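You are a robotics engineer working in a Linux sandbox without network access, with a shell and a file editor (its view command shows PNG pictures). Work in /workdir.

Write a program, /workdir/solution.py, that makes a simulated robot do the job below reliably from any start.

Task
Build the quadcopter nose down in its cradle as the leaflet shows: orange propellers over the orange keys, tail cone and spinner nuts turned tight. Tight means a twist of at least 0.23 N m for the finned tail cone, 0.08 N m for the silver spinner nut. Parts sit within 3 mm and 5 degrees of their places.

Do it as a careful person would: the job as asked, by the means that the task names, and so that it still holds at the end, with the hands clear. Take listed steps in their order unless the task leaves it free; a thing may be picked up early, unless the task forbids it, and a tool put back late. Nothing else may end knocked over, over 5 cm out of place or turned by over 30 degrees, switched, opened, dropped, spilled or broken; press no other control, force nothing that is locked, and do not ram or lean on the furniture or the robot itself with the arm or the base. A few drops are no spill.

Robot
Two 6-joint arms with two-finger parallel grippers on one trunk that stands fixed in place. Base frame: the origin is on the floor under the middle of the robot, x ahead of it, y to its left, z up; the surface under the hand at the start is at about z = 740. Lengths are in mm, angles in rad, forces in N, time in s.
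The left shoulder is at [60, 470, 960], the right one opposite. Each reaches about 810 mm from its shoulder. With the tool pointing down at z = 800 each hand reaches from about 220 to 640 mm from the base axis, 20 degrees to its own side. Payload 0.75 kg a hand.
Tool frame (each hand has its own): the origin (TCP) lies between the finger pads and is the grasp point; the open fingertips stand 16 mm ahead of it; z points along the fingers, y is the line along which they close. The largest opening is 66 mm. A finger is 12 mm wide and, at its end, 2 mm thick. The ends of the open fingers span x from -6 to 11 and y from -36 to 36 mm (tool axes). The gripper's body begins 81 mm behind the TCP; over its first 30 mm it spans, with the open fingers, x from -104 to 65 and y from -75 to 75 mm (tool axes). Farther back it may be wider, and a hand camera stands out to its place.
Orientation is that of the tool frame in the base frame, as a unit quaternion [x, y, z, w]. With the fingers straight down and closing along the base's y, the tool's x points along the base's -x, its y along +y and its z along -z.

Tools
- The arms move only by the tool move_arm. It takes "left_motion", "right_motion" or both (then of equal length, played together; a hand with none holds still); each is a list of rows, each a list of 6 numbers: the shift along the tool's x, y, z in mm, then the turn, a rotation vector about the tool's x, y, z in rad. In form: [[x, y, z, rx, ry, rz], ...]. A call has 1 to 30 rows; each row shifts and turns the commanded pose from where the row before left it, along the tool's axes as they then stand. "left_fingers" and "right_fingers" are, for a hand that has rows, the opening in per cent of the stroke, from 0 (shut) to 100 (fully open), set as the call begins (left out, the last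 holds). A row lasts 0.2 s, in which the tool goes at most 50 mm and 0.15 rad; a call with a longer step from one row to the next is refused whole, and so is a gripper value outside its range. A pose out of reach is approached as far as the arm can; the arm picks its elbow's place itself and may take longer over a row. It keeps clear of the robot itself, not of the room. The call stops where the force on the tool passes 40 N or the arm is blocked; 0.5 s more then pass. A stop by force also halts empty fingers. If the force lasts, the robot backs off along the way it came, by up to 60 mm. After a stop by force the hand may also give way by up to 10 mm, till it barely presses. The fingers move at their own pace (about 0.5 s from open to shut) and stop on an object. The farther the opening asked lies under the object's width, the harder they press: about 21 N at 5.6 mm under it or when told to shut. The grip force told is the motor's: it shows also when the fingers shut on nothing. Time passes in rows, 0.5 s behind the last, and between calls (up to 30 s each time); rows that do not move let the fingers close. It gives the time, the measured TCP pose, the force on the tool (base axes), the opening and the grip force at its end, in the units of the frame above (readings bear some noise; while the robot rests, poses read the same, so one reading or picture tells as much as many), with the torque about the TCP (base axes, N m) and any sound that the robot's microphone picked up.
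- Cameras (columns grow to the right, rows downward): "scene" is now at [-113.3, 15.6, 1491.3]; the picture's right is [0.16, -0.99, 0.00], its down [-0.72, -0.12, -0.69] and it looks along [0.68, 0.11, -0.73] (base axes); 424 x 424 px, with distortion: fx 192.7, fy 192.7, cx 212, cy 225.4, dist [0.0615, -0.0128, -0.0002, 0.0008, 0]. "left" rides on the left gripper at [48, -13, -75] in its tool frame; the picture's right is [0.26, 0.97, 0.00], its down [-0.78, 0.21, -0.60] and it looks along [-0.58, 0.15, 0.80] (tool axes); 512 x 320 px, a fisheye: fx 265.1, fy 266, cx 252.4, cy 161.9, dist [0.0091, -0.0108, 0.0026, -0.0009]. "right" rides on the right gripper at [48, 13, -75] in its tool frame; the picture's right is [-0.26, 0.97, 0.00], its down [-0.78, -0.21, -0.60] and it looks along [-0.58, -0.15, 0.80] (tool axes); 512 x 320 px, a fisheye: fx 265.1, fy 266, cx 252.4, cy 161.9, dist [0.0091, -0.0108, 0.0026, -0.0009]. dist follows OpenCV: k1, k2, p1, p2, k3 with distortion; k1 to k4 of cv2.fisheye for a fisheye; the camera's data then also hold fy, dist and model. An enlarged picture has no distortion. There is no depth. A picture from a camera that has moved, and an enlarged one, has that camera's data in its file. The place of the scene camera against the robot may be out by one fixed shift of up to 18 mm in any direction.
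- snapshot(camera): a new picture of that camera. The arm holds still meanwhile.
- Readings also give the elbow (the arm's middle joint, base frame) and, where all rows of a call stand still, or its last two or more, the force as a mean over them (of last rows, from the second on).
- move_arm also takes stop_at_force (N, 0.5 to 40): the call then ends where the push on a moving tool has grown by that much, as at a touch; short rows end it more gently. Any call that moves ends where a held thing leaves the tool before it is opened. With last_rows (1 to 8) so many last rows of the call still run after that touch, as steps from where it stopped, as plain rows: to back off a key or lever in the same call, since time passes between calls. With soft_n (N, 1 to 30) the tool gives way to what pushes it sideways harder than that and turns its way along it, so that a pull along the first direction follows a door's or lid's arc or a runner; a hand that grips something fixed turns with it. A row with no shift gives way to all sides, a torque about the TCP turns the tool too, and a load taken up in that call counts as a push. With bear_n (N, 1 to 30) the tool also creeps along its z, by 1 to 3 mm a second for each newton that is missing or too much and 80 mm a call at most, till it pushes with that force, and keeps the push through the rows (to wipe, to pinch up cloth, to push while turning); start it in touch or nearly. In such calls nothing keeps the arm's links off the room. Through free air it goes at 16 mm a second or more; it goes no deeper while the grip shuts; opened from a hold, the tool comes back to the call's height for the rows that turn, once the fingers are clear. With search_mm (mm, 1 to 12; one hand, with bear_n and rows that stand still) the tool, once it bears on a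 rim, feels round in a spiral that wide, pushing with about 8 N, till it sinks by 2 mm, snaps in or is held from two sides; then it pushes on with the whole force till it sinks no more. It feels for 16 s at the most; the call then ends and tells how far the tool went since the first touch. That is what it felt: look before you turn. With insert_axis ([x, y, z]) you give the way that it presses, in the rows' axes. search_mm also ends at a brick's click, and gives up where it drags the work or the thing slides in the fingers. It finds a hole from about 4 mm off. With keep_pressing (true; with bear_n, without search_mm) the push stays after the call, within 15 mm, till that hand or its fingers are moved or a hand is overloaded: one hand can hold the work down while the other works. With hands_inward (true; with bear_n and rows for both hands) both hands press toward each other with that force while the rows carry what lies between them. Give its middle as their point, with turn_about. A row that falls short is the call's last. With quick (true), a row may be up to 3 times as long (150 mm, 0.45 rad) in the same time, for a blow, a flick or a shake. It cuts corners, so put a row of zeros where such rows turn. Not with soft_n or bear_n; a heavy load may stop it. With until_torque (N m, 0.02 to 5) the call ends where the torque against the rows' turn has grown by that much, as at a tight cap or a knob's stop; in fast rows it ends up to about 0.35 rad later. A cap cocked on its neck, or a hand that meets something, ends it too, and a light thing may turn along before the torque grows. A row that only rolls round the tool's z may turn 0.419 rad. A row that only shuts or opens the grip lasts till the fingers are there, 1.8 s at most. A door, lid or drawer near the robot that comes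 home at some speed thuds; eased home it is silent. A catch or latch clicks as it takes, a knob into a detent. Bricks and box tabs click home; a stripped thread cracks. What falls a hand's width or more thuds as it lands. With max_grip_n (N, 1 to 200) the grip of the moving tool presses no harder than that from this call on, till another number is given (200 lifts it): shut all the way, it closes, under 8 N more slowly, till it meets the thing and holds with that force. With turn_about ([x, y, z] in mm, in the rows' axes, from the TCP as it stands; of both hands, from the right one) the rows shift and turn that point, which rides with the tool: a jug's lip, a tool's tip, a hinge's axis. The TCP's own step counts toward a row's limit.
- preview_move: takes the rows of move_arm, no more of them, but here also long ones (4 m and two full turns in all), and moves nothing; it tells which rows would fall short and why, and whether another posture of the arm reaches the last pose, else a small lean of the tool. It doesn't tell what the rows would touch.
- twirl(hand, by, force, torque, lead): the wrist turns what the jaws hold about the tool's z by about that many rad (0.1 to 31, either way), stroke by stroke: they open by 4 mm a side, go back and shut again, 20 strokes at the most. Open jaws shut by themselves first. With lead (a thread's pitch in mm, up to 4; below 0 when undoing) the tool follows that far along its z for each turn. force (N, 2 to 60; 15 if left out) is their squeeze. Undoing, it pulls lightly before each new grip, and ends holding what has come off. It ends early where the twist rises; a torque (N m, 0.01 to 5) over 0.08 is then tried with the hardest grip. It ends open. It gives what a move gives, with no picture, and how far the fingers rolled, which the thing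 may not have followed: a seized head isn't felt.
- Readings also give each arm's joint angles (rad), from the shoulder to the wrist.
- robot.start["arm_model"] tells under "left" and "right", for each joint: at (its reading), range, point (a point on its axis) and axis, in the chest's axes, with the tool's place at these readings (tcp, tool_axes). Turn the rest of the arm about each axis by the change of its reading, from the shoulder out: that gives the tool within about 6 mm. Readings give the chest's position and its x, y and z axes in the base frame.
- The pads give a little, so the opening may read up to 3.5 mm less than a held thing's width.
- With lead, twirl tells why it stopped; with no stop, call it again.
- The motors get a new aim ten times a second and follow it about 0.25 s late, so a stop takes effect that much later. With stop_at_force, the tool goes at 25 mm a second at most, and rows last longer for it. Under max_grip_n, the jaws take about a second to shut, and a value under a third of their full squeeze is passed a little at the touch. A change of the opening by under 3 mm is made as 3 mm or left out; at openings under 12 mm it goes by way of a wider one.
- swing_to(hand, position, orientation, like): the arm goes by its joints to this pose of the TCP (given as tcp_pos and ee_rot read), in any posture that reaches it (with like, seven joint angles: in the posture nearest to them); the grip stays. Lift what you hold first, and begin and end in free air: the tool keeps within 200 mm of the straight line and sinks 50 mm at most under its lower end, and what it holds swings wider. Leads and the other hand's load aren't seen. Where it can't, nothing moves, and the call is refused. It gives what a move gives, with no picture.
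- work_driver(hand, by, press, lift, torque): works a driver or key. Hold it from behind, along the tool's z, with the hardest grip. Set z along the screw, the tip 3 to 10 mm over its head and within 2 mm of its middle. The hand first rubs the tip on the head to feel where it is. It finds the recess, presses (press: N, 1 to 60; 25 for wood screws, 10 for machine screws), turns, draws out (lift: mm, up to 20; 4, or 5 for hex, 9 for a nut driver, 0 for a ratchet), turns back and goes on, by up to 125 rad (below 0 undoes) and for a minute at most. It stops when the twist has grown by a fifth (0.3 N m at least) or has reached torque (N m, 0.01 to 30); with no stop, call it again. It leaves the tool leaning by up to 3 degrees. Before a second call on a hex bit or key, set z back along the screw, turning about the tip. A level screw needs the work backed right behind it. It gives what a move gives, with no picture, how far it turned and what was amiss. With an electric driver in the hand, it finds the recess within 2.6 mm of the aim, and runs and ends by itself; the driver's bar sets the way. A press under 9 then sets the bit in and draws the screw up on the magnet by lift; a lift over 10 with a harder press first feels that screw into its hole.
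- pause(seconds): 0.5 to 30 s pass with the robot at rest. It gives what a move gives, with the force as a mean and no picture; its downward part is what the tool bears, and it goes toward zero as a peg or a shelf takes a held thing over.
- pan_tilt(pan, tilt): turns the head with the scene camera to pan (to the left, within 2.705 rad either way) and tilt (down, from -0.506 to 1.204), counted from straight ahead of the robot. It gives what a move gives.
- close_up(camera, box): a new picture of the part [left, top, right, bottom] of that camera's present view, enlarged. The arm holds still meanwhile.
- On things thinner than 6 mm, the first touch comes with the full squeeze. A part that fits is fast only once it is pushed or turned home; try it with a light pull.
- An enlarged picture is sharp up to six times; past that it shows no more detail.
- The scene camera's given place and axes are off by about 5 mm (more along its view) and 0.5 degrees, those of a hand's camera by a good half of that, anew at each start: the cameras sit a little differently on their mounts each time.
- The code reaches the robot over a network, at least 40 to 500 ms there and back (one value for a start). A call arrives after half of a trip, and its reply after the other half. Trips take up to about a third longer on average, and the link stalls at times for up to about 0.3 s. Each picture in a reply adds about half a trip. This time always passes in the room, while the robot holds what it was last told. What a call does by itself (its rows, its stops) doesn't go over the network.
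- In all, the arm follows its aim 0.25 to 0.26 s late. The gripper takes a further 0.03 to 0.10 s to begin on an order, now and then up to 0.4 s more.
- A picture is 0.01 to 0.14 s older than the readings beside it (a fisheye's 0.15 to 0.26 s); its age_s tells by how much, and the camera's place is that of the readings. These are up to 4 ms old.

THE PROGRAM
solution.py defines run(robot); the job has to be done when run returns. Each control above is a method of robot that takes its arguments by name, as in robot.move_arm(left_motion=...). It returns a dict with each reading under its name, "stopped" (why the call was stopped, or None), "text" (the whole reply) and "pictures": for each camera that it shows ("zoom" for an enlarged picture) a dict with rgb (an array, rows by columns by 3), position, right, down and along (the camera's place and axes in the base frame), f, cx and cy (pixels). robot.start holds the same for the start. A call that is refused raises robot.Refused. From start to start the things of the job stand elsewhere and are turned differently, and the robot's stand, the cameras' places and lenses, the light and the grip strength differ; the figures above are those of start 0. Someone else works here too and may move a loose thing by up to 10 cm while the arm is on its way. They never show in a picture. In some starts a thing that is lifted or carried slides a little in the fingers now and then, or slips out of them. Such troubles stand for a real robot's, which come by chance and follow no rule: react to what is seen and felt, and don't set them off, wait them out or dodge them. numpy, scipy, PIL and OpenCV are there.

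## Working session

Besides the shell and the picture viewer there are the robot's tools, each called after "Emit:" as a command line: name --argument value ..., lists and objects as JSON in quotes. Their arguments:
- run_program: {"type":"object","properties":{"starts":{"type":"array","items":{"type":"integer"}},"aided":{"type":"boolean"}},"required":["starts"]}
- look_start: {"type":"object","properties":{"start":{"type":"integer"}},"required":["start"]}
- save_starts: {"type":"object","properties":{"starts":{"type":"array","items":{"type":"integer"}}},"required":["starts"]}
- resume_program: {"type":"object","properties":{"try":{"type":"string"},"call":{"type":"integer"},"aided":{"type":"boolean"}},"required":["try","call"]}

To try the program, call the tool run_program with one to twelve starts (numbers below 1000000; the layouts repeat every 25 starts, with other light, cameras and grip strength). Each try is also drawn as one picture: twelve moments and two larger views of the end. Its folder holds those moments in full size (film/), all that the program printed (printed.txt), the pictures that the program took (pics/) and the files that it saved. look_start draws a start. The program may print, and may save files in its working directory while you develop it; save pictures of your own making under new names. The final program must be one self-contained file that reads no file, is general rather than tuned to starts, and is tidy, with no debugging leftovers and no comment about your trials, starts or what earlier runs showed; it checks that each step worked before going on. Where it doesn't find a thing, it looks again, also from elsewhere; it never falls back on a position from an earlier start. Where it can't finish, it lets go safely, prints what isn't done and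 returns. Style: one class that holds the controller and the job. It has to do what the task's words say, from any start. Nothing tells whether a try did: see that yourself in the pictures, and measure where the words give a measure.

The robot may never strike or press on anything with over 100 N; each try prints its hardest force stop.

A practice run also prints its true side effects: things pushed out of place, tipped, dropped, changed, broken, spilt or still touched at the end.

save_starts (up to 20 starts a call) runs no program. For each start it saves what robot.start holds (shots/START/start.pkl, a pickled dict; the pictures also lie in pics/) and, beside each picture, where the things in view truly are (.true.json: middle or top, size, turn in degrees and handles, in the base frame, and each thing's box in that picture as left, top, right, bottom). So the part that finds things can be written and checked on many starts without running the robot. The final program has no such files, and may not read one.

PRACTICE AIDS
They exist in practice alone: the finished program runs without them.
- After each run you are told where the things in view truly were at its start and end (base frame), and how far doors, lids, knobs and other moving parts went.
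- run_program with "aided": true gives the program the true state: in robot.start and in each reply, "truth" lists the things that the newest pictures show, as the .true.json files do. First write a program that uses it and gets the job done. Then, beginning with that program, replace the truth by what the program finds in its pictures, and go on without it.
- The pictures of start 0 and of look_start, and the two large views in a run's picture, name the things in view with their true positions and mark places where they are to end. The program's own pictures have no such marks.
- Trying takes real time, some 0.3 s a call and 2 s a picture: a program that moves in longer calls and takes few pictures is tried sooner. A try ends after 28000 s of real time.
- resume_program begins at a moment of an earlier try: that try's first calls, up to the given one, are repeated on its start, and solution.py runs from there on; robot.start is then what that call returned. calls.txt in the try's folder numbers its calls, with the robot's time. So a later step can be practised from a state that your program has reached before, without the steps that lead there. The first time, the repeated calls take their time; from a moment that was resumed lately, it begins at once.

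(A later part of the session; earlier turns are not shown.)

```bash
cd /workdir; cat src/f_see.py src/f_zfind.py
```

```text
    # ---- seeing

    def bodies(self, arm, q=None, opening=None):
        """The (shape, pose) of the arm's fingers, palm, forearm and upper arm."""
        T, points, axes = chain(arm.hand, self.joints(arm) if q is None else q)
        return [(fingers_shape(round(max(arm.opening if opening is None else opening, 0))), T),
                (shape_of(palm_model, SIDE[arm.hand]), T),
                (shape_of(link_model, 290, 38), aim(points[2], points[3] - points[2], axes[1])),
                (shape_of(link_model, 330, 50), aim(points[1], points[2] - points[1], axes[1]))]

    def screens(self, camera, but=()):
        """The (shape, pose in the base frame, margin) of all that may hide something from the camera."""
        screens = [(thing.shape, self.where(thing), 0.3) for thing in self.things if thing not in but]
        screens.append((shape_of(stand_model), np.eye(4), 3.0))
        for arm in (arm for arm in self.arms if arm not in but):
            fingers, *rest = self.bodies(arm)
            screens += [(*fingers, 1.2)] + [(*body, 3.0) for body in rest if camera is not arm.camera]
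        return screens

    def close_up(self, camera, corner, side):
        corner = np.clip(corner, 0, np.subtract(camera.lens["rgb"].shape[1::-1], side)).astype(int)
        reply = self.robot.close_up(camera=camera.name, box=[*corner.tolist(), *(corner + side).tolist()])
        picture = make_picture(reply["pictures"]["zoom"])
        if camera.parent is not None:
            camera.parent.read = picture.told @ inv(camera.parent.mount)
        return picture

    def enlarge(self, camera, points, border=6):
        """An enlarged picture that holds the points, or None where they are out of view."""
        lens = camera.lens
        size = np.array(lens["rgb"].shape[1::-1])
        pixels = lens_pixels(lens, apply(inv(self.where(camera)), points))
        low, high = np.maximum(pixels.min(0) - border, 0), np.minimum(pixels.max(0) + border, size)
        if (high - low).min() < 2 * border:
            return None
        side = int(np.clip((high - low).max(), size[0] / 6, size[1]))
        return self.close_up(camera, (low + high - side) / 2, side)

    def visible(self, camera, points, but=()):
        """Which of the points the camera can see."""
        C, lens = self.where(camera), camera.lens
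        pixels = lens_pixels(lens, apply(inv(C), points))
        seen = ((pixels > 0) & (pixels < lens["rgb"].shape[1::-1])).all(1)
        for shape, T, _ in self.screens(camera, but):
            seen[seen] = ~hidden(apply(inv(T), points[seen]), apply(inv(T), C[:3, 3]), shape, -0.3)
        return seen

    def look(self, camera, *things, slack=None, least=0.45):
        """Fits each of the things to a new picture of it; the first may have moved by `slack`.

        Tells whether the first was found, or gives None if it could not be in view."""
        found = []
        for thing in things:
            points, fit = apply(self.where(thing), landmarks(thing.shape)), None
            points = points[self.visible(camera, points, [thing])]
            if len(points) >= 12:
                reach = 2.5 * np.sqrt(np.linalg.eigvalsh(self.doubt(camera, thing, thing.shape.middle))[-1]) + 2
                reach += 0 if slack is None else min(np.sqrt(np.trace(slack[:3, :3])), 12)
                picture = self.enlarge(camera, (points[:, None] + reach * np.r_[np.eye(3), -np.eye(3)]).reshape(-1, 3))
                fit = picture and self.measure(picture, camera, thing, slack, least)
            found.append(fit)
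            slack = None
        return found[0]

    def measure(self, picture, camera, thing, slack, least):
        """Fits one thing to the picture and takes the result in. It also tries whether the thing has moved."""
        expected, J = self.relation(camera, thing)
        cov, noise = J @ self.P @ J.T, fit_noise(picture, thing.shape, expected)
        to_camera = inv(self.where(camera))
        screens = [(shape, to_camera @ T, margin) for shape, T, margin in self.screens(camera, [thing])]
        fit = best_fit(picture, thing.shape, expected, cov + noise, screens, self.rng)
        if fit is None or fit.count < 25:
            return None
        if fit.quality < 0.8 and slack is not None:
            moved = best_fit(picture, thing.shape, expected, cov + noise + slack, screens, self.rng)
            if moved and moved.quality > fit.quality + 0.06 and moved.count > 0.6 * fit.count:
                fit = moved
        self.seen(picture, camera, thing, expected, fit)
        if fit.quality < least:
            return False
        off = gap(expected, fit.pose)
        fit.surprise = off @ np.linalg.solve(cov + noise, off)
        if fit.surprise > 25:
            self.loosen(thing, 4 * np.outer(off, off) + (0 if slack is None else slack))
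        self.take_fit(camera, thing, fit.pose, fit, noise)
        if thing.kind == "pack" and not thing.fitted and (right := label_test(picture, fit.pose, screens)) is not None:
            self.say('label', right)  # DEV
            thing.upright = right
            if not right:
                self.reset(thing, thing.parent, thing.pose @ pose(rx(np.pi), KINDS["pack"].top), spread(1.5, 2))
                fit.surprise = np.inf
        return fit

    def take_fit(self, camera, thing, T, fit, noise):
        soften = np.linalg.inv(np.eye(6) + fit.information @ noise)
        self.absorb(camera, thing, T, soften @ fit.information, soften @ fit.pull)

    def seen(self, *details):   # DEV
        pass   # DEV

    def viewpoints(self, arm, spot, targets, distance, count=2000):
        """Clear postures from which the camera looks at the spot: their costs, their eyes, and the least share that is
        in view of the targets, which are things or sets of points."""
        rays = unit(self.rng.normal(size=(count, 3)) * (1, 1, 0.8))
        rays[:, 2] = -np.abs(rays[:, 2])
        ranges = distance * np.exp(self.rng.uniform(-0.2, 0.9, count))
        right = unit(np.cross(unit(spot - shoulder(arm.hand)) + 0.6 * self.rng.normal(size=(count, 3)) + Z, rays))
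        eyes = spot - rays * ranges[:, None]
        cameras = pose(np.stack([right, np.cross(rays, right), rays], 2) @ rx(self.rng.uniform(-0.38, -0.15, count)), eyes)
        q = inverse(arm.hand, cameras @ inv(arm.mount))
        cost = self.strain(arm, q) + 2 * np.abs(np.log(ranges / distance)) + 0.35 * np.abs(q - self.joints(arm)).max(1)
        i = np.argsort(cost + self.rng.uniform(0, 1, count))[:min(np.isfinite(cost).sum(), 160)]
        margin = self.margin(arm) + 5
        i = i[self.clearance(arm, q[i], self.obstacles(arm), margin, STROKE) >= margin]
        shares = []
        for target in targets:
            points, but = target, [arm]
            if isinstance(target, SimpleNamespace):
                points, but = apply(self.where(target), landmarks(target.shape)), [arm, target]
                for thing in self.things:
                    if thing is not target and thing.fitted:
                        points = points[distances(thing.shape, apply(inv(self.where(thing)), points), 1) > -0.3]
                points = points[np.argsort(np.linalg.norm(points - spot, axis=1))[:60:3]]
            local = apply(inv(cameras[i]), points).reshape(-1, 3)
            pixels = lens_pixels(arm.camera.lens, local)
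            seen = ((pixels > 0) & (pixels < arm.camera.lens["rgb"].shape[1::-1])).all(1)
            seen &= ~hidden(apply(arm.mount, local), arm.mount[:3, 3], fingers_shape(round(STROKE)), 2.0)
            sources, sinks = np.tile(points, (len(i), 1)), np.repeat(eyes[i], len(points), 0)
            for shape, T, _ in self.screens(arm.camera, but):
                seen &= ~hidden(apply(inv(T), sources), apply(inv(T), sinks), shape, -0.3)
            shares.append(seen.reshape(len(i), len(points)).mean(1))
        return q[i], cost[i], eyes[i], np.min(shares, axis=0)

    def watch(self, arms, spot, targets, distance, unlike=(), dip=0.55):
        """Brings a camera to see the targets at the spot, along a ray unlike the given ones. Gives its arm, or None."""
        choices = []
        for arm in arms:
            q, cost, eyes, shares = self.viewpoints(arm, spot, targets, distance)
            rays = unit(spot - eyes)
            cost += 1.5 * np.abs(rays[:, 2] + dip) - 2.5 * np.log(shares + 0.01)
            for ray in unlike:
                cost += 3 * (rays @ ray) ** 4
            choices += [(cost[i], arm, q[i]) for i in np.argsort(cost)[:3] if shares[i] > 0.2]
        for _, arm, q in sorted(choices, key=lambda choice: choice[0]):
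            if self.travel(arm, q, STROKE):
                return arm
        return None

    def inspect(self, thing, arms, base=None, within=1.0, point=None, slack=None, dip=0.55):
        """Looks at the thing from ever new sides, till a point of it is known that well, on its own or against
        `base`, and a view has borne out those before. Tells whether it was found; None if it never was in view."""
        point = thing.shape.middle if point is None else point
        things, rays, fits = [thing] + [base] * (base in self.things), [], []
        while len(rays) < 4 and fits.count(False) < 2:
            spot = apply(self.where(thing), point)
            arm = self.watch(arms, spot, things, 105 + min(thing.shape.radius, 70), rays, dip)
            if arm is None:
                break
            rays.append(unit(spot - self.where(arm.camera)[:3, 3]))
            fits.append(fit := self.look(arm.camera, *things, slack=slack))
            if (fit and fit.surprise < 14 and fit.quality > 0.6 and thing.upright
                    and np.linalg.eigvalsh(self.doubt(base or arm, thing, point))[-1] < within ** 2):
                break
        return any(fits) if any(fits) or False in fits else None


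    # ---- finding

    def missing(self, kind):
        return STOCK[kind][0] - len(self.named(kind))

    def lying(self):
        """The parts that wait on the table."""
        return [thing for thing in self.things if thing.kind in PARTS and thing.parent is None and not thing.fitted]

    def middle(self, thing):
        return apply(self.where(thing), thing.shape.middle)

    def ground(self, spots, inset=0):
        """The spots (x, y), at the height of the table or of the plate that lies there."""
        spots = np.c_[spots[:, :2], np.full(len(spots), TABLE)]
        for thing in self.things:
            if thing.kind in ("tray", "rack", "cradle"):
                plate, local = thing.shape.hulls[0], apply(inv(self.where(thing)), spots)
                spots[(np.abs(local[:, :2]) < plate.high[:2] - inset).all(1), 2] = TABLE + plate.high[2]
        return spots

    def weigh_down(self, thing):
        """Takes in that a part which lies about on the ground touches it."""
        T = self.where(thing)
        corners = apply(T, thing.shape.corners)
        heights = corners[:, 2] - self.ground(corners, 4)[:, 2]
        if heights.min() < 3:
            J = np.r_[T[2, :3], np.cross(thing.shape.corners[heights.argmin()], T[2, :3])] / 0.6
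            self.absorb(self.table, thing, T, np.outer(J, J), -J * heights.min() / 0.6)

    def on_table(self, spots, inset=0):
        """Which spots are on the table, in whose middle part the cradle is fixed."""
        x, y = (spots[:, :2] - self.cradle.pose[:2, 3]).T
        return (x > inset - 275) & (np.abs(y) < 660 - inset)

    def overview(self, camera, low, high, zoom):
        """A top view of the table between two corners (x, y)."""
        lens, size = camera.lens, np.array(camera.lens["rgb"].shape[1::-1])
        points = np.linspace(np.linspace(low, (low[0], high[1]), 9), np.linspace((high[0], low[1]), high, 9), 9)
        points = apply(inv(self.where(camera)), np.c_[points.reshape(-1, 2), np.full(81, TABLE)])
        pixels = lens_pixels(lens, points).clip(0, size)
        side = int(np.clip(size[0] * lens["f"] / (zoom * np.median(points[:, 2])), size[0] / 5, size[1]))
        starts = [np.linspace(a, b - side, int(np.ceil((b - a) / (0.94 * side)))) for a, b in zip(pixels.min(0), pixels.max(0) + 1)]
        tiles = [self.close_up(camera, corner, side) for corner in itertools.product(*starts)]
        return top_view(tiles, self.where(camera), low, high, zoom)

    def candidates(self, picture, kind):
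        """The poses at which the kind matches the top view's unexplained edges best."""
        part, shape, (count, tint, share) = KINDS[kind], shape_of(*KINDS[kind].model), STOCK[kind]
        radius = shape.radius * picture.zoom
        level, window = int(np.clip(np.log2(radius / 5), 1, 3 + (radius > 100))), (int(1.5 * radius) + 4,) * 2
        spots = self.ground(table_spots(0.75 * 2 ** level / picture.zoom, 900 if kind in PARTS else 1000))
        for place in (place for name, place in self.duds if name == kind):
            spots = spots[np.linalg.norm(spots[:, :2] - place[:2], axis=1) > 15]
        likely = ((cv2.blur(ridges(picture)[0], window) > 0.17 / radius) & picture.covered
                  & (cv2.blur(np.float32(picture.tints[tint]), window) > share / 7))
        found = []
        for down, rise in itertools.product(part.rests, (0, 12) if "propeller" in kind else (0,)):
            rest = shift(0, 0, rise) @ resting(kind, down)
            middles = project(picture, apply(inv(picture.told), spots + apply(rest, shape.middle)))
            i = np.flatnonzero(((middles > 0) & (middles < picture.size - 1)).all(1))
            scores, poses = sweep(picture, shape, rest, len(part.turns) if tuple(down[:2]) == (0, 0) else 1,
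                                  spots[i[likely[tuple(middles[i].astype(int).T[::-1])]]], level, part.swivel)
            for _ in range((self.missing(kind) + 5) * bool(len(scores))):
                best = poses[scores.argmax()]
                found.append((scores.max(), best))
                apart = np.linalg.norm(apply(poses, shape.middle) - apply(best, shape.middle), axis=1)
                apart += shape.radius * np.linalg.norm(poses[:, :3, 2] - best[:3, 2], axis=1)
                scores[apart < np.clip(shape.radius / 3, 9, 25)] = 0
        found.sort(key=lambda item: -item[0])
        return [T for score, T in found[:3 * count + 3] if score > max(0.12, 0.5 * found[0][0])]

    def try_pose(self, picture, kind, T, screens):
        """Fits the kind near a pose at which it rests; a part may also lean on something."""
        shape, best = shape_of(*KINDS[kind].model), None
        A, reach = adjoint(inv(T) @ pose(p=apply(T, shape.middle))), np.clip(shape.radius / 12, 2, 8)
        for rise, lean in ((1, 1), (6, 12)) if kind in PARTS else ((12, 0.5),):
            cov = A @ spread((reach, reach, rise), (lean, lean, 400 / (shape.radius + 10))) @ A.T
            fit = best_fit(picture, shape, inv(picture.told) @ T, cov, screens, self.rng)
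            if fit and (best is None or fit.quality > best.quality + 0.04):
                best = fit
                fit.rest, fit.prior = T, A @ spread((50, 50, 6) if kind in PARTS else (50, 50, 0.8),
                                                    (8, 8, 40) if kind in PARTS else (0.15, 0.15, 40)) @ A.T
        return best

    @staticmethod
    def rate(picture, kind, fit, screens):
        """How surely the kind is there: by its edges that nothing else explains, its tint, and plain surroundings."""
        shape, (_, tint, share) = shape_of(*KINDS[kind].model), STOCK[kind]
        edges, inside = visible_edges(picture, shape, fit.pose, screens), silhouette(picture, shape, fit.pose)
        if len(edges.index) < 12 or not inside.any():
            return 0
        fits = match_peaks(*edge_peaks(picture, edges, 3), np.zeros(len(edges.index)), 1.2)[1]
        fresh = ~picture.known[tuple(edges.pixels.round().astype(int).T[::-1])]
        shown = len(fits) / len(visible_edges(picture, shape, fit.pose, border=-1e4).index)
        around = picture.smooth[grown(inside, 10 * picture.zoom) & ~grown(inside, round(2.6 * picture.zoom)) & ~picture.known]
        plain = 1 if shape.radius > 20 or not len(around) else np.mean(
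            np.linalg.norm(around - np.median(around, 0), axis=1) < 0.14 * np.median(around[:, 0]))
        fit.details = (fits.mean(), (fits * fresh).mean(), shown, picture.tints[tint][inside > 0].mean(), plain)  # DEV
        return ((fits * (0.3 + 0.7 * fresh)).mean() * min(1.3 * shown, 1) ** 0.5 * min(plain + 0.15, 1)
                * min(picture.tints[tint][inside > 0].mean() / share, 1) ** 0.5)

    def scan(self, camera, low, high, zoom):
        """Adds those of the missing things that the camera sees between two corners (x, y) of the table."""
        picture = self.overview(camera, low, high, zoom)
        turn = inv(self.where(camera)) @ picture.told
        screens = [(shape, inv(picture.told) @ T, margin) for shape, T, margin in self.screens(camera)]
        for shape, T, _ in screens:
            explain(picture, shape, T)
        for kind in STOCK if camera is self.scene else PARTS:
            count = 0
            while self.missing(kind) not in (0, count):
                count = self.missing(kind)
                fits = list(filter(None, (self.try_pose(picture, kind, T, screens) for T in self.candidates(picture, kind))))
                while fits and self.missing(kind):
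                    rates = [self.rate(picture, kind, fit, screens) for fit in fits]
                    fit = fits.pop(np.argmax(rates))
                    self.rated(picture, kind, fit, max(rates), sorted(rates)[:-1])  # DEV
                    if max(rates) < (0.3 if kind == "leaflet" else 0.48 if count == self.missing(kind) else 0.62):
                        break
                    thing = self.add_thing(kind, fit.rest, fit.prior)
                    self.take_fit(camera, thing, turn @ fit.pose, fit, fit_noise(picture, thing.shape, fit.pose))
                    screens.append((thing.shape, fit.pose, 0.3))
                    explain(picture, thing.shape, fit.pose)
                    fit.taken = True  # DEV
        self.scanned(picture)  # DEV

    def rated(self, *details):   # DEV
        pass   # DEV

    def scanned(self, *details):   # DEV
        pass   # DEV

    def scan_table(self):
        for arm in self.arms:
            self.park(arm)
        self.scan(self.scene, (200, -790), (1130, 910), 1)

    def scan_round(self, arm, spot, reach):
        self.scan(arm.camera, spot[:2] - reach, spot[:2] + reach, 2 if reach > 80 else 3)

    def nearest_arm(self, spot):
        return min(self.arms, key=lambda arm: np.linalg.norm(spot - shoulder(arm.hand)))

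    def make_way(self, arm, spot):
        if arm.held is None and np.linalg.norm(self.where(arm)[:3, 3] - spot) < 380:
            self.park(arm)

    def view(self, spot, targets, distance, unlike=(), dip=0.55):
        """Brings a hand's camera to see the targets, with the other arm out of the way. Gives its arm, or None."""
        first = self.nearest_arm(spot)
        for arm in (first, self.other(first)):
            self.make_way(self.other(arm), spot)
            if arm.held is None and self.watch([arm], spot, targets, distance, unlike, dip):
                return arm
        return None

    def make_sure(self, thing):
        """Looks at a part from near by, and at the doubtful ones round it. A part that does not fit is sought anew."""
        spot, rays = self.middle(thing), []
        for _ in range(2):
            arm = self.view(spot, [thing], 130 + min(thing.shape.radius, 70), rays, 0.75)
            if arm is None:
                break
            rays.append(unit(spot - self.where(arm.camera)[:3, 3]))
            for each in sorted(self.lying(), key=lambda each: np.linalg.norm(self.middle(each) - spot)):
                if not each.sure and np.linalg.norm(self.middle(each) - self.where(arm.camera)[:3, 3]) < 300 or each is thing:
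                    fit = self.look(arm.camera, each, slack=spread(3, 8), least=0.58)
                    each.sure = bool(fit) and fit.quality > 0.66 and fit.count > 70
                    if each.sure:
                        self.weigh_down(each)
            if thing.sure:
                return
            thing.doubts = getattr(thing, "doubts", 0) + 1
            self.things.remove(thing)
            for reach in (25 + 1.5 * thing.shape.radius, 130 + thing.shape.radius):
                count = len(self.things)
                self.scan_round(arm, spot, reach)
                for anew in (each for each in self.things[count:] if each.kind == thing.kind):
                    anew.doubts, anew.sure = thing.doubts, thing.doubts > 3
                    return
            self.things.append(thing)
        self.things.remove(thing)
        self.duds.append((thing.kind, spot))

    def take_stock(self):
        """Makes sure of all parts, and looks for missing ones: first where one was lost and where the scene camera is blind."""
        spots = self.ground(table_spots(20, 760)) + 8 * Z
        spots = spots[self.on_table(spots)]
        for thing in self.things:
            spots = spots[distances(thing.shape, apply(inv(self.where(thing)), spots), 5) > 3.5 * (thing.kind == "leaflet")]
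        odds = (1.1 - self.visible(self.scene, spots)) * np.exp(-(np.linalg.norm(spots - self.middle(self.cradle), axis=1) / 450) ** 2)
        if self.hint is not None:
            odds += np.exp(-(np.linalg.norm(spots[:, :2] - self.hint[:2], axis=1) / 110) ** 2)
        for _ in range(16):
            while doubtful := [thing for thing in self.lying() if not thing.sure]:
                self.make_sure(max(doubtful, key=lambda thing: self.middle(thing)[1]))
            if not any(map(self.missing, PARTS)):
                return
            near = cdist(spots, spots) < 100
            best = (near @ odds).argmax()
            targets = self.rng.choice(spots, 25, p=near[best] * odds / (near[best] @ odds))
            arm = self.view(targets.mean(0), [targets], 250, dip=0.92)
            odds[near[best]] *= 0.6
            if arm:
                self.scan_round(arm, spots[best], 170)
                odds[self.visible(arm.camera, spots) & (np.abs(spots - spots[best]) < 140).all(1)] *= 0.1
        self.duds = []

    def calibrate(self, arm):
        """Learns the errors of the arm's readings from views of the cradle."""
        rays, found = [], 0
        for _ in range(12):
            spot = self.middle(self.cradle)
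            if self.watch([arm], spot, [self.cradle], 200 if found else 300, rays[-3:]):
                rays.append(unit(spot - self.where(arm.camera)[:3, 3]))
                found += bool(self.look(arm.camera, self.cradle, least=0.6))
            if found == 5:
                return self.park(arm)
        raise Setback(f"the {arm.hand} camera does not see the cradle")

    def turn_head(self):
        """Points the scene camera a little elsewhere."""
        before = told_pose(self.scene.lens)
        self.call("pan_tilt", pan=self.rng.uniform(-0.2, 0.2), tilt=self.rng.uniform(0.75, 0.95))
        self.scene.lens = self.robot.snapshot(camera="scene")["pictures"]["scene"]
        self.scene.pose = self.scene.pose @ inv(before) @ told_pose(self.scene.lens)
        self.loosen(self.scene, spread(4, 0.4))

    def get_ready(self):
        for arm in self.arms:
            self.anchor(arm, lost=True)
        self.scan_table()
        for _ in range(3):
            if any(map(self.missing, ("cradle", "leaflet", "rack", "tray"))):
                self.turn_head()
                self.scan_table()
        if self.missing("cradle"):
            raise Setback("the cradle is not found")
        self.cradle = self.named("cradle")[0]
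        for arm in self.arms:
            self.calibrate(arm)
        self.take_stock()
        for thing in self.lying():
            if "propeller" in thing.kind and thing.pose[2, 3] > TABLE + 12:
                self.add_thing("post", pose(p=thing.pose[:3, 3]), spread(1, 0.1))
```

```bash
cd /workdir; cat src/h_plan.py src/i_handle.py src/j_build.py
```

```text
    # ---- planning grasps

    @staticmethod
    def pivoting(kind, grasps, poses):
        """A cost for the torque about the closing line that the part's weight has at these poses of it."""
        lever = np.cross(grasps[..., :3, 1], KINDS[kind].weight - apply(grasps, (PAD_X, 0, 10)))
        return np.abs((lever * poses[..., 2, :3]).sum(-1)) / 25

    def hold_costs(self, arm, tools, widths, rise, obstacles, lax=False):
        """What it costs to close or open the fingers at these poses, to back off from them and to rise by `rise`."""
        heights = np.linspace(rise, 0, int(np.ceil(rise / 20)), endpoint=False)
        stations = inverse(arm.hand, np.array([*(tools @ shift(0, 0, -back) for back in (0, 20, 45)),
                                               *(shift(0, 0, height) @ tools for height in heights)]))
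        strains, widths = self.strain(arm, stations, lax * GIVE), np.broadcast_to(widths, len(tools))
        cost = 0.6 * strains[0] + 0.4 * strains.max(0) + np.interp(tools[:, 2, 2], (-1, 0, 1), (0, 0.6, 3.5))
        cost[np.abs(stations - stations[0]).max((0, 2)) > 1.2] = np.inf
        for width, (q, needed) in itertools.product(np.unique(widths), zip(stations, (0.5, 3, 6, *(0.5 + heights / 15).clip(0, 4)))):
            i = np.flatnonzero(np.isfinite(cost) & (widths == width))
            if len(i):
                spare = self.clearance(arm, q[i], obstacles, 7, min(width + SPARE, STROKE))
                cost[i] += np.where(spare > (needed / 2 - 1 if lax else needed), 1.5 * (1 - spare / 7) ** 2, np.inf)
        return cost

    def options(self, thing, poses, obstacles, rise=LIFT, lax=False):
        """The costs (arms, poses, turns, grasps of a sector) of holding the part at each of the poses."""
        grasps, poses = grasps_of(thing.kind), poses[:, None, None]
        tools = poses @ grasps.poses
        widths = np.broadcast_to(grasps.widths, tools.shape[:3]).ravel()
        costs = [self.hold_costs(arm, tools.reshape(-1, 4, 4), widths, rise, obstacles, lax) for arm in self.arms]
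        return np.reshape(costs, (2, *tools.shape[:3])) + self.pivoting(thing.kind, grasps.poses, poses)

    def pick_costs(self, thing, obstacles=None, lax=False):
        """The costs (arms, turns, grasps of a sector) of picking the part up."""
        obstacles = self.obstacles(but=[thing]) if obstacles is None else obstacles
        return self.options(thing, self.where(thing)[None], obstacles, lax=lax)[:, 0] + grasps_of(thing.kind).costs

    def seat_costs(self, thing, seat):
        """The costs (arms, grasps of a sector) of fitting the part."""
        part, costs = KINDS[thing.kind], grasps_of(thing.kind).costs
        poses = self.seat_pose(seat, part.drop) @ pose(rz(np.arange(part.spins // len(part.turns)) * 2 * np.pi / part.spins))
        holds = self.options(thing, poses, self.obstacles(but=[thing]), part.stroke - part.drop + part.hover)
        return np.where(costs < LOOSE, holds.min((1, 2)) + costs, np.inf)

    def free_places(self, thing, count, obstacles):
        """Poses in which the part would rest on the table or the tray, apart from all else and mostly between the arms."""
        spots = self.ground(np.c_[self.rng.uniform(245, 600, 2000), self.rng.normal(0, 220, 2000)])
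        part, reach = KINDS[thing.kind], thing.shape.radius
        around = np.vstack([obstacles[:, 0], self.obstacles(but=[thing])[:, 0]])
        around = around[around[:, 2] > TABLE + TRAY[2] + 3]
        level = np.all([self.ground(spots + aside)[:, 2] == spots[:, 2] for aside in circle(reach + 6, 0, 8)], axis=0)
        apart = cdist(spots[:, :2], around[:, :2]).min(1)
        spots = spots[level & (apart > reach + 22) & self.on_table(spots, reach + 30)][:count]
        rests = np.array([resting(thing.kind, down) for down in part.rests[:part.stable]])
        return pose(rz(self.rng.uniform(0, 2 * np.pi, len(spots))), spots) @ self.rng.choice(rests, len(spots))

    def relay(self, thing, final, obstacles):
        """Places to put the part down in between, what the rest of the way costs from each, and what it costs from
        each grasp of each arm, given the `final` costs of these."""
        grasps = grasps_of(thing.kind)
        places = self.free_places(thing, np.clip(25000 // grasps.poses[..., 0, 0].size, 25, 150), obstacles)
        holds = self.options(thing, places, obstacles).min(2)
        costs = np.minimum(final[::-1].min(1, keepdims=True) + 7, 25)
        for _ in range(2):
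            onward = (holds + (np.minimum(final, costs) + grasps.costs)[:, None]).min((0, 2), initial=np.inf) + 2
            costs = (holds + onward[:, None]).min(1, initial=np.inf)
        return SimpleNamespace(places=places, onward=onward, costs=costs)

    def best_place(self, arm, relay):
        """The cost and the pose of the best of the relay's places for the part, as the hand holds it."""
        thing, turns = arm.held, KINDS[arm.held.kind].turns
        poses = (relay.places[:, None] @ turns).reshape(-1, 4, 4)
        costs = (self.hold_costs(arm, poses @ inv(thing.pose), round(arm.grip_width), LIFT, self.obstacles(but=[thing]), True)
                 + np.repeat(relay.onward, len(turns)))
        return (costs.min(), poses[costs.argmin()]) if len(poses) else (np.inf, None)

    def exchange(self, giver, thing, first, width, costs):
        """The best handover from the grasp `first` to a grasp of the other hand, given those grasps' costs.

        Gives its cost, the giver's posture, and the new grasp's turn and number."""
        taker, grasps, best = self.other(giver), grasps_of(thing.kind), SimpleNamespace(cost=np.inf)
        turns, numbers = np.indices(grasps.poses.shape[:2]).reshape(2, -1)
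        cost = (costs[numbers] + grasps.costs[numbers] + 1.5 * (1 + grasps.poses[turns, numbers, :3, 2] @ first[:3, 2])
                + self.rng.uniform(0, 0.4 * self.setbacks, len(numbers)))
        i = np.argsort(cost + self.rng.uniform(0, 0.7, len(cost)))[:min(np.isfinite(cost).sum(), 300)]
        hand = gather([(shape, first @ shift(0, 0, -back)) for back in (0, 25)
                       for shape in (fingers_shape(round(width)), fingers_shape(round(min(width + SPARE, STROKE))),
                                     shape_of(palm_model, SIDE[giver.hand]))])
        for back, w in itertools.product((0, 25), np.unique(grasps.widths)):
            j = i[(grasps.widths[numbers[i]] == w) & np.isfinite(cost[i])]
            poses = grasps.poses[turns[j], numbers[j]] @ shift(0, 0, -back)
            spare = np.min([room(fingers_shape(round(opening)), poses, hand, 12) for opening in (w, min(w + SPARE, STROKE))]
                           + [room(shape_of(palm_model, SIDE[taker.hand]), poses, hand, 22) - 10], axis=0)
            cost[j] += np.where(spare > 4.5, (1 - spare / 12) ** 2, np.inf)
        i = i[np.argsort(cost[i])[:min(np.isfinite(cost[i]).sum(), 30)]]
        if not len(i):
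            return best
        around, spots = self.obstacles(but=[thing]), self.rng.uniform((280, -170, 900), (480, 170, 1130), (5000, 3))
        spots = spots[cdist(spots, around[around[:, 0, 2] > 800, 0]).min(1) > 90 + thing.shape.radius][:2500]
        places = pose(Rotation.random(len(spots), self.rng).as_matrix(), spots) @ pose(p=-thing.shape.middle)

        def costs_at(arm, grasp):
            q = inverse(arm.hand, np.array([places @ grasp, places @ grasp @ shift(0, 0, -70)]))
            return q.swapaxes(0, 1), np.where(np.abs(q[0] - q[1]).max(-1) < 0.9,
                                              self.strain(arm, q).max(0) + self.pivoting(thing.kind, grasp, places), np.inf)

        q1, cost1 = costs_at(giver, first)
        places, q1, cost1 = (a[np.isfinite(cost1)] for a in (places, q1, cost1 + 0.002 * (spots[:, 2] - 1000)))
        q2, cost2 = map(np.array, zip(*(costs_at(taker, grasps.poses[turns[k], numbers[k]]) for k in i)))
        total = cost[i, None] + cost1 + cost2
        k, p = np.unravel_index(np.argsort(total, axis=None)[:min(np.isfinite(total).sum(), 200)], total.shape)
        clear = np.min([self.clearance(arm, q[:, backed], around, 30, STROKE) for backed in (0, 1)
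                        for arm, q in ((giver, q1[p]), (taker, q2[k, p]))], axis=0)
        for k, p in zip(k[clear >= 30][:15], p[clear >= 30]):
            if (self.clearance(taker, q2[k, p], gather(self.bodies(giver, q1[p, 0])[2:]), 20, STROKE).min() >= 20
                    and self.clearance(giver, q1[p], gather(self.bodies(taker, q2[k, p, 0])[2:]), 20, STROKE).min() >= 20):
                return SimpleNamespace(cost=total[k, p], posture=q1[p, 0], turn=turns[i[k]], number=numbers[i[k]])
        return best

    # ---- handling

    def reach(self, arm, T, opening=None):
        """Travels to a pose of the tool; the other arm makes way if need be."""
        goal, other = inverse(arm.hand, T), self.other(arm)
        body = gather(self.bodies(other))
        if other.held is None and self.clearance(arm, goal[None], body, 30, STROKE, self.load(arm), floor=0) < 30:
            self.park(other)
        for care in CARES:
            if self.travel(arm, goal, opening, care):
                return
            if other.held is None:
                self.park(other)
        raise Setback(f"the {arm.hand} arm finds no way")

    def grip(self, arm, thing, turn, number):
        """Closes in on the part under the eye of the hand's camera, and shuts the fingers on it."""
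        grasps = grasps_of(thing.kind)
        grasp, width = grasps.poses[turn, number], grasps.widths[number]
        point = np.array([PAD_X, 0, FINGERTIP - grasps.depths[number]])
        planned = self.where(thing) @ grasp
        self.reach(arm, planned @ shift(0, 0, -45), min(width + SPARE, STROKE))
        for back in (16, 0):
            if self.look(arm.camera, thing, slack=spread(4, 6)) is False and back:
                thing.sure = False
                raise Setback(f"the {thing.kind} is not where it was")
            if len(KINDS[thing.kind].turns) > 12:      # a round part shows no heading
                thing.pose = thing.pose @ pose(rz(gap(self.where(thing), planned @ inv(grasp))[5]))
            if stride(gap(planned, self.where(thing) @ grasp) * (1, 1, 1, 0.2, 0.2, 0.2)) > 8:
                raise Setback(f"the {thing.kind} has moved")
            self.slide(arm, self.where(thing) @ grasp @ shift(0, 0, -back))
        self.settle(arm, self.where(thing) @ grasp, point, 1.0, tries=3)
        self.set_fingers(arm, 0)
        self.say('grip', thing.kind, 'width', width, arm.opening, gap(self.where(thing) @ grasp, self.where(arm)) * (1, 1, 1, 57, 57, 57))  # DEV
        if not -5.5 < arm.opening - width < 4:
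            self.set_fingers(arm, min(max(width, arm.opening) + SPARE, STROKE))
            thing.sure = False
            raise Setback(f"the fingers missed the {thing.kind}")
        arm.contact, arm.loose = point, grasps.costs[number] >= LOOSE

    def take_along(self, arm, thing):
        """From now on the part rides with the hand, the point where it is gripped midway between the fingers."""
        self.attach(thing, arm)
        arm.held, arm.grip_width, contact = thing, arm.opening, apply(inv(thing.pose), arm.contact)
        A = adjoint(pose(thing.pose[:3, :3].T, contact))
        self.loosen(thing, A @ spread((0.7, 2, 0.7), (2, 3, 2)) @ A.T)

    @staticmethod
    def slip(arm):
        """How the held part may have slid and swivelled in the fingers."""
        A = adjoint(inv(arm.held.pose) @ pose(p=arm.contact))
        return A @ spread((3, 1.5, 3), (7, 10, 7) if arm.loose else (3, 10, 3)) @ A.T

    @staticmethod
    def check_grip(arm):
        if arm.opening < arm.grip_width - 3:
            raise Setback(f"the {arm.held.kind} has slipped out")

    def check_hold(self, arm):
        """Makes sure that the part is still between the fingers, and sees how."""
        self.check_grip(arm)
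        return self.look(arm.camera, arm.held, slack=self.slip(arm))

    def let_go(self, arm):
        self.attach(arm.held, None)
        self.loosen(arm.held, spread(1, 2))
        arm.held = None
        self.set_fingers(arm, min(arm.grip_width + SPARE, STROKE))

    def back_off(self, arm, by=45):
        self.slide(arm, self.where(arm) @ shift(0, 0, -by), 12)

    def lift(self, arm):
        """Takes the hand straight up; from under something, it first goes aside."""
        start, obstacles, best = self.where(arm), self.obstacles(arm), -np.inf
        for aside in np.vstack([0 * Z, *(circle(far, 0, 16) for far in (25, 55, 90))]):
            way = np.vstack([np.linspace(5 * Z, 5 * Z + aside, 10), np.linspace(aside + 10 * Z, aside + LIFT * Z, 8)])
            q = inverse(arm.hand, pose(p=way) @ start)
            if np.isfinite(self.strain(arm, q, GIVE)).all():
                spare = self.clearance(arm, q, obstacles, 4, arm.opening, self.load(arm))
                straight = not aside.any() and spare.min() > min(spare[0], 2) - 1
                worth = np.inf if straight else spare.min() + spare.mean() - 0.004 * np.linalg.norm(aside)
                if worth > best:
                    best, corners = worth, way[[0, 9, -1] if aside.any() else [-1]]
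                if straight:
                    break
        for corner in corners if best > -np.inf else ():
            self.slide(arm, pose(p=corner) @ start, 10 if best == np.inf else 5)

    def lower(self, arm, point, level, patience=6.5):
        """Lowers a point that rides with the tool to a level, unless it lags behind the aim by `patience`."""
        height, lag = apply(self.where(arm), point)[2] - level, 0
        while height > 1 and lag < patience:
            by = np.clip(height / 2, min(max(height, 2), 3), 6)
            self.nudge(arm, -by * Z, 1 + int(by / 2.5))
            before, height = height, apply(self.where(arm), point)[2] - level
            lag = max(0, 0.9 * lag + by - (before - height))
        self.say(f'   lower left {height:.1f} lag {lag:.1f}')  # DEV

    def pick(self, thing, side, turn, number):
        arm = self.arms[side]
        self.grip(arm, thing, turn, number)
        self.take_along(arm, thing)
        self.lift(arm)
        self.check_hold(arm)

    def put_down(self, arm, place):
        thing = arm.held
        self.reach(arm, shift(0, 0, LIFT) @ place @ inv(thing.pose))
        self.check_hold(arm)
        self.slide(arm, shift(0, 0, 6) @ place @ inv(thing.pose), 6)
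        lowest = apply(self.where(thing), thing.shape.corners)[:, 2].argmin()
        self.lower(arm, apply(thing.pose, thing.shape.corners[lowest]), apply(place, thing.shape.corners)[:, 2].min() - 0.7, 4)
        self.let_go(arm)
        self.back_off(arm)
        thing.sure = bool(self.look(arm.camera, thing, slack=spread(4, 6), least=0.6))

    def hand_over(self, giver, plan):
        taker, thing = self.other(giver), giver.held
        self.reach(giver, forward(giver.hand, plan.posture))
        self.check_hold(giver)
        if self.inspect(thing, [taker], taker, 1.0, slack=self.slip(giver)) is False:
            raise Setback(f"the {thing.kind} is not seen in the hand")
        self.grip(taker, thing, plan.turn, plan.number)
        self.take_along(taker, thing)
        giver.held = None
        self.set_fingers(giver, min(giver.grip_width + SPARE, STROKE))
        self.back_off(giver)
        self.look(giver.camera, thing, slack=self.slip(taker))
        self.check_hold(taker)

    def holder(self, thing):
        return next((arm for arm in self.arms if arm.held is thing), None)

    def pick_for(self, thing, final, relay):
        """Picks the part up with the grasp from which the whole way costs least, given each grasp's `final` cost."""
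        grasps = grasps_of(thing.kind)
        rough = self.pick_costs(thing, lax=True) + np.minimum(final, final.min() + 5)[:, None]
        arm = self.arms[rough.min((1, 2)).argmin()] if np.isfinite(rough).any() else self.nearest_arm(self.middle(thing))
        self.make_way(self.other(arm), self.middle(thing))
        if self.inspect(thing, [arm], within=1.0, slack=spread(4, 6)) is False:
            thing.sure = False
            raise Setback(f"the {thing.kind} is not where it was")
        self.weigh_down(thing)
        picks = self.pick_costs(thing)
        if picks.min() > 5:
            picks = self.pick_costs(thing, lax=True)
        if np.isinf(picks.min()):
            raise Setback(f"no hand gets at the {thing.kind}")
        picks += self.rng.uniform(0, 0.2 + 0.5 * self.setbacks, picks.shape)
        totals = picks + final[:, None]
        for side, arm in enumerate(self.arms):
            order = np.argsort(picks[side].min(0))
            for number in order[:9:2] if totals.min() > picks[side].min() + final[1 - side].min() + 3 else ():
                turn = picks[side, :, number].argmin()
                if np.isfinite(picks[side, turn, number]):
                    swap = self.exchange(arm, thing, grasps.poses[turn, number], grasps.widths[number], final[1 - side])
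                    totals[side, turn, number] = min(totals[side, turn, number], picks[side, turn, number] + swap.cost + 2)
        if totals.min() > picks.min() + final.min() + 8:
            totals = np.minimum(totals, picks + np.minimum(relay().costs, 50)[:, None])
        self.say('pick_for', thing.kind, picks.min((1, 2)), final.min(1), totals.min((1, 2)))  # DEV
        self.pick(thing, *np.unravel_index(totals.argmin(), totals.shape))

    def swap_hands(self, arm, costs):
        """Plans the best handover, given the costs of each arm's grasps; if none leads on, any that changes the grasp."""
        thing, onward = arm.held, costs[self.arms.index(self.other(arm))]
        swap = self.exchange(arm, thing, inv(thing.pose), arm.grip_width, onward)
        if np.isinf(swap.cost):
            swap = self.exchange(arm, thing, inv(thing.pose), arm.grip_width, self.rng.uniform(15, 17, len(onward)))
        return swap

    def fetch(self, thing, seat):
        """Gets the part into a hand that can fit it as it holds it; by way of the other hand or the table, if need be.

        Gives the arm, and turns the seat the way round that suits it."""
        final = self.seat_costs(thing, seat)
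        if np.isinf(final.min()):
            raise Setback(f"no hand reaches the seat of the {thing.kind}")
        relay = functools.cache(lambda: self.relay(thing, final, self.obstacles(but=[thing])))
        for tried in range(8):
            if self.holder(thing) is None:
                self.pick_for(thing, final, relay)
            arm = self.holder(thing)
            cost, spin = self.best_spin(arm, seat)
            self.say('fetch', arm.hand, cost, arm.loose)  # DEV
            if cost < final.min() + 5 + 2 * tried and not arm.loose:
                seat.pose = seat.pose @ spin
                return arm
            swap = self.swap_hands(arm, final)
            cost, place = self.best_place(arm, relay()) if swap.cost > final.min() + 8 else (np.inf, None)
            self.say('  swap', swap.cost, 'relay', cost)  # DEV
            if cost < swap.cost:
                self.put_down(arm, place)
            elif np.isfinite(swap.cost):
                self.hand_over(arm, swap)
        raise Setback(f"no way is found to hold the {thing.kind} for its seat")

    def move_aside(self, thing, obstacles):
        """Puts the part where it will be well to hand among those obstacles."""
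        self.say('move_aside', thing.kind, self.middle(thing))  # DEV
        relay = self.relay(thing, np.tile(np.where(grasps_of(thing.kind).costs < LOOSE, 0, 4), (2, 1)), obstacles)
        if self.holder(thing) is None:
            self.pick_for(thing, np.minimum(relay.costs, 50), lambda: relay)
        for _ in range(4):
            arm = self.holder(thing)
            cost, place = self.best_place(arm, relay)
            if np.isfinite(cost):
                return self.put_down(arm, place)
            if np.isfinite((swap := self.swap_hands(arm, relay.costs)).cost):
                self.hand_over(arm, swap)
        raise Setback(f"no place is found for the {thing.kind}")


    # ---- putting parts in place

    def base(self, seat):
        """The thing that bears the seat, or None while that is still to be fitted."""
        return seat.on.part if seat.on else self.cradle

    def seat_pose(self, seat, height=0.0):
        base = self.base(seat)
        return (self.where(base) if base else self.seat_pose(seat.on)) @ seat.pose @ shift(0, 0, height)

    def standing(self, thing, seat):
        """How far the part's leading point is beside and above its place in the seat, and by how much the part leans."""
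        D, lead = inv(self.seat_pose(seat)) @ self.where(thing), KINDS[thing.kind].lead
        offset = apply(D, lead) - lead
        return SimpleNamespace(aside=offset[:2], off=np.hypot(*offset[:2]), height=offset[2], lean=np.arccos(min(D[2, 2], 1)))

    def tell(self, tag, thing, seat, arm=None):  # DEV
        D, s = inv(self.seat_pose(seat)) @ self.where(thing), self.standing(thing, seat)  # DEV
        self.say(tag, thing.kind, np.r_[s.aside, s.height], 'rot', 57.3 * rlog(D[:3, :3] @ rz(-np.round(np.arctan2(D[1, 0], D[0, 0]) / (np.pi / 2)) * np.pi / 2)), *([self.last[arm.hand + '_ft_force'], arm.opening] if arm else []))  # DEV

    def tool_for(self, arm, seat, height):
        return self.seat_pose(seat, height) @ inv(arm.held.pose)

    def best_spin(self, arm, seat):
        """What it costs to fit the part as the hand holds it, and which way round; a thread needs room for a first turn."""
        part = KINDS[seat.kind]
        spins = pose(rz(np.arange(part.spins) * 2 * np.pi / part.spins))
        costs = self.hold_costs(arm, self.seat_pose(seat, part.drop) @ spins @ inv(arm.held.pose), round(arm.grip_width),
                                part.stroke - part.drop + part.hover, self.obstacles(but=[arm.held]), True)
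        best = (costs + sum(np.minimum(np.roll(costs, k), 6) / (k + 2) for k in range(1, 4 * bool(part.pitch)))).argmin()
        return costs[best], spins[best]

    def glance(self, thing, base, slack=None):
        """Looks at both from where the cameras are. Tells whether any of them found the first."""
        return any([self.look(camera, thing, base, slack=slack) for camera in (*(arm.camera for arm in self.arms), self.scene)])

    def shaken(self, thing):
        """A part of the craft, and those that bear it, may have moved within their play."""
        while thing is not None:
            self.loosen(thing, KINDS[thing.kind].play)
            thing = thing.parent

    def line_up(self, arm, seat):
        """Brings the held part above its seat, and the other hand's camera to watch."""
        thing, part, base = arm.held, KINDS[seat.kind], self.base(seat)
        self.reach(arm, self.tool_for(arm, seat, part.stroke + part.hover))
        seen = self.check_hold(arm)
        self.shaken(base)
        self.glance(base, thing)
        arm.way = [body for height in (part.stroke, part.drop) for back in (0, 45)
                   for body in self.bodies(arm, inverse(arm.hand, self.tool_for(arm, seat, height) @ shift(0, 0, -back)))]
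        if not (self.inspect(thing, [self.other(arm)], base, 0.3, part.lead, self.slip(arm)) or seen):
            raise Setback(f"the {thing.kind} is not seen in the hand")
        if not thing.upright:
            raise Setback("the label of the pack is not seen on top")
        self.tell('lined', thing, seat, arm)  # DEV

    def land(self, arm, seat, aside):
        """Comes down to just above the seat's mouth, anew till the part stops in line with it, but for `aside`."""
        thing, part = arm.held, KINDS[seat.kind]
        for attempt in range(4):
            self.slide(arm, self.tool_for(arm, seat, part.stroke + 12), 5)
            if attempt == 0:
                self.glance(thing, self.base(seat))
            self.slide(arm, self.seat_pose(seat) @ shift(*aside, part.stroke + 5) @ inv(thing.pose), 2.5)
            self.tell('   land', thing, seat, arm)  # DEV
            if np.linalg.norm(self.standing(thing, seat).aside - aside) < 0.6 + 0.1 * attempt:
                break

    def sink(self, arm, seat, height):
        """Lowers the held part towards a height above its seat, and looks where both are then, for they give way."""
        lead = KINDS[seat.kind].lead
        self.lower(arm, apply(arm.held.pose, lead), apply(self.seat_pose(seat, height), lead)[2])
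        self.check_grip(arm)
        self.shaken(self.base(seat))
        seen = self.glance(arm.held, self.base(seat), self.slip(arm))
        self.tell('sunk', arm.held, seat, arm)  # DEV
        return seen

    def enter(self, arm, seat):
        """Pecks at the seat's mouth till the part is seen to be in it."""
        thing, part = arm.held, KINDS[seat.kind]
        way_in = min(part.stroke - part.drop, 5)
        for attempt in range(10):
            self.land(arm, seat, self.rng.normal(size=2) * min(0.2 * attempt, 0.7))
            seen = self.sink(arm, seat, part.stroke - min(way_in + 2.5, 6))
            stand = self.standing(thing, seat)
            if seen and stand.height < part.stroke - way_in / 2 and stand.off < 2.5:
                return
            self.nudge(arm, 18 * Z, 4)
            self.shaken(self.base(seat))
            self.glance(thing, self.base(seat), self.slip(arm))
        raise Setback(f"the {thing.kind} does not go in")

    def push_in(self, arm, seat):
        """Takes a part that has entered as deep as the hand can go; where it jams, it is eased and lined up anew."""
        thing, part = arm.held, KINDS[seat.kind]
        heights = np.linspace(part.drop if part.pitch else 0, part.drop, 9)
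        costs = self.hold_costs(arm, np.array([self.tool_for(arm, seat, height) for height in heights]),
                                round(arm.grip_width), 0, self.obstacles(but=[thing]), True)
        goal = heights[(np.minimum(costs, 20 - heights / 4) + heights / 8).argmin()]
        for _ in range(4):
            if self.standing(thing, seat).height > goal + 0.7:
                self.sink(arm, seat, goal - 1)
            height = self.standing(thing, seat).height
            if height < max(goal + 3, part.drop + 1):
                return
            self.slide(arm, self.tool_for(arm, seat, min(height + 2, part.stroke - 2)), 2.5, free=False)
        raise Setback(f"the {thing.kind} jams")

    def take_seat(self, thing, seat):
        """From now on the part counts as one of the craft; it may have slid down as far as it goes."""
        part, stand = KINDS[seat.kind], self.standing(thing, seat)
        fall = np.clip(stand.height - part.drop * bool(part.pitch), 0, part.stroke)
        heading = gap(self.seat_pose(seat), self.where(thing))[5] * (part.spins > 4)
        self.reset(thing, self.base(seat), seat.pose @ pose(rz(heading), (0, 0, stand.height - fall)),
                   spread((0.3, 0.3, 0.7), (1, 1, 1 + 9 * (part.spins > 4))))
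        seat.part, seat.turned, seat.slack, thing.fitted = thing, -heading, spread((0.5, 0.5, 2 + fall / 2), 2), True

    def fit(self, thing, seat):
        arm = self.fetch(thing, seat)
        self.line_up(arm, seat)
        self.enter(arm, seat)
        self.push_in(arm, seat)
        if KINDS[seat.kind].pitch:
            self.first_turn(arm, seat)
        self.let_go(arm)
        self.take_seat(thing, seat)
        self.back_off(arm)
        arm.way = []

    def gauge(self, seat, within=0.5):
        """Measures how the part stands in its seat. One that is not in it counts as loose again, unless its thread holds it."""
        thing, part, base, held = seat.part, KINDS[seat.kind], self.base(seat), seat.turned > 2 * np.pi
        self.shaken(thing)
        self.loosen(thing, spread((0.2, 0.2, 1.5), 1))
        for slack in (seat.slack, seat.slack if held else spread(7, 15)):
            if found := self.inspect(thing, self.arms, base, within, part.top, slack, dip=0.8 if thing.kind == "pack" else 0.35):
                break
        stand = self.standing(thing, seat)
        self.tell(f'gauge {found}', thing, seat)  # DEV
        if found is None and not held:
            raise Setback(f"the {thing.kind} cannot be seen in its seat")
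        if not held and (not found or stand.off > 3 or stand.height > part.stroke):
            seat.part, seat.done, thing.fitted = None, False, False
            self.attach(thing, None) if found else self.forget(thing)
            raise Setback(f"the {thing.kind} is not in its seat")
        return stand

    def press(self, seat):
        """Pushes the part home with the shut fingertips."""
        thing, top = seat.part, np.array(KINDS[seat.kind].top)
        tools, above = self.seat_pose(seat) @ pokes(top), self.standing(thing, seat).height
        obstacles = self.obstacles(but=[thing], ghosts=[(thing.shape, self.seat_pose(seat, -2))])
        costs = np.array([self.hold_costs(arm, tools, -SPARE, above + 20, obstacles, True) for arm in self.arms])
        if np.isinf(costs.min()):
            raise Setback(f"no hand can push the {thing.kind} home")
        side, i = np.unravel_index((costs + self.rng.uniform(0, 0.5, costs.shape)).argmin(), costs.shape)
        arm, spot = self.arms[side], apply(self.seat_pose(seat), top)
        self.set_fingers(arm, 0)
        self.reach(arm, shift(0, 0, above + 20) @ tools[i])
        self.slide(arm, shift(0, 0, above + 5) @ tools[i], 4)
        self.lower(arm, apply(inv(tools[i]), spot), spot[2] - 3, 9)
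        self.slide(arm, shift(0, 0, above + 20) @ tools[i])
        self.take_seat(thing, seat)

    def secure(self, seat):
        """Sees to it that the part is home."""
        for pushes in range(4):
            stand = self.gauge(seat)
            if stand.height < 1.2 + 0.3 * pushes and stand.lean < 0.07:
                return
            self.press(seat)
        raise Setback(f"the {seat.kind} does not go home")
```

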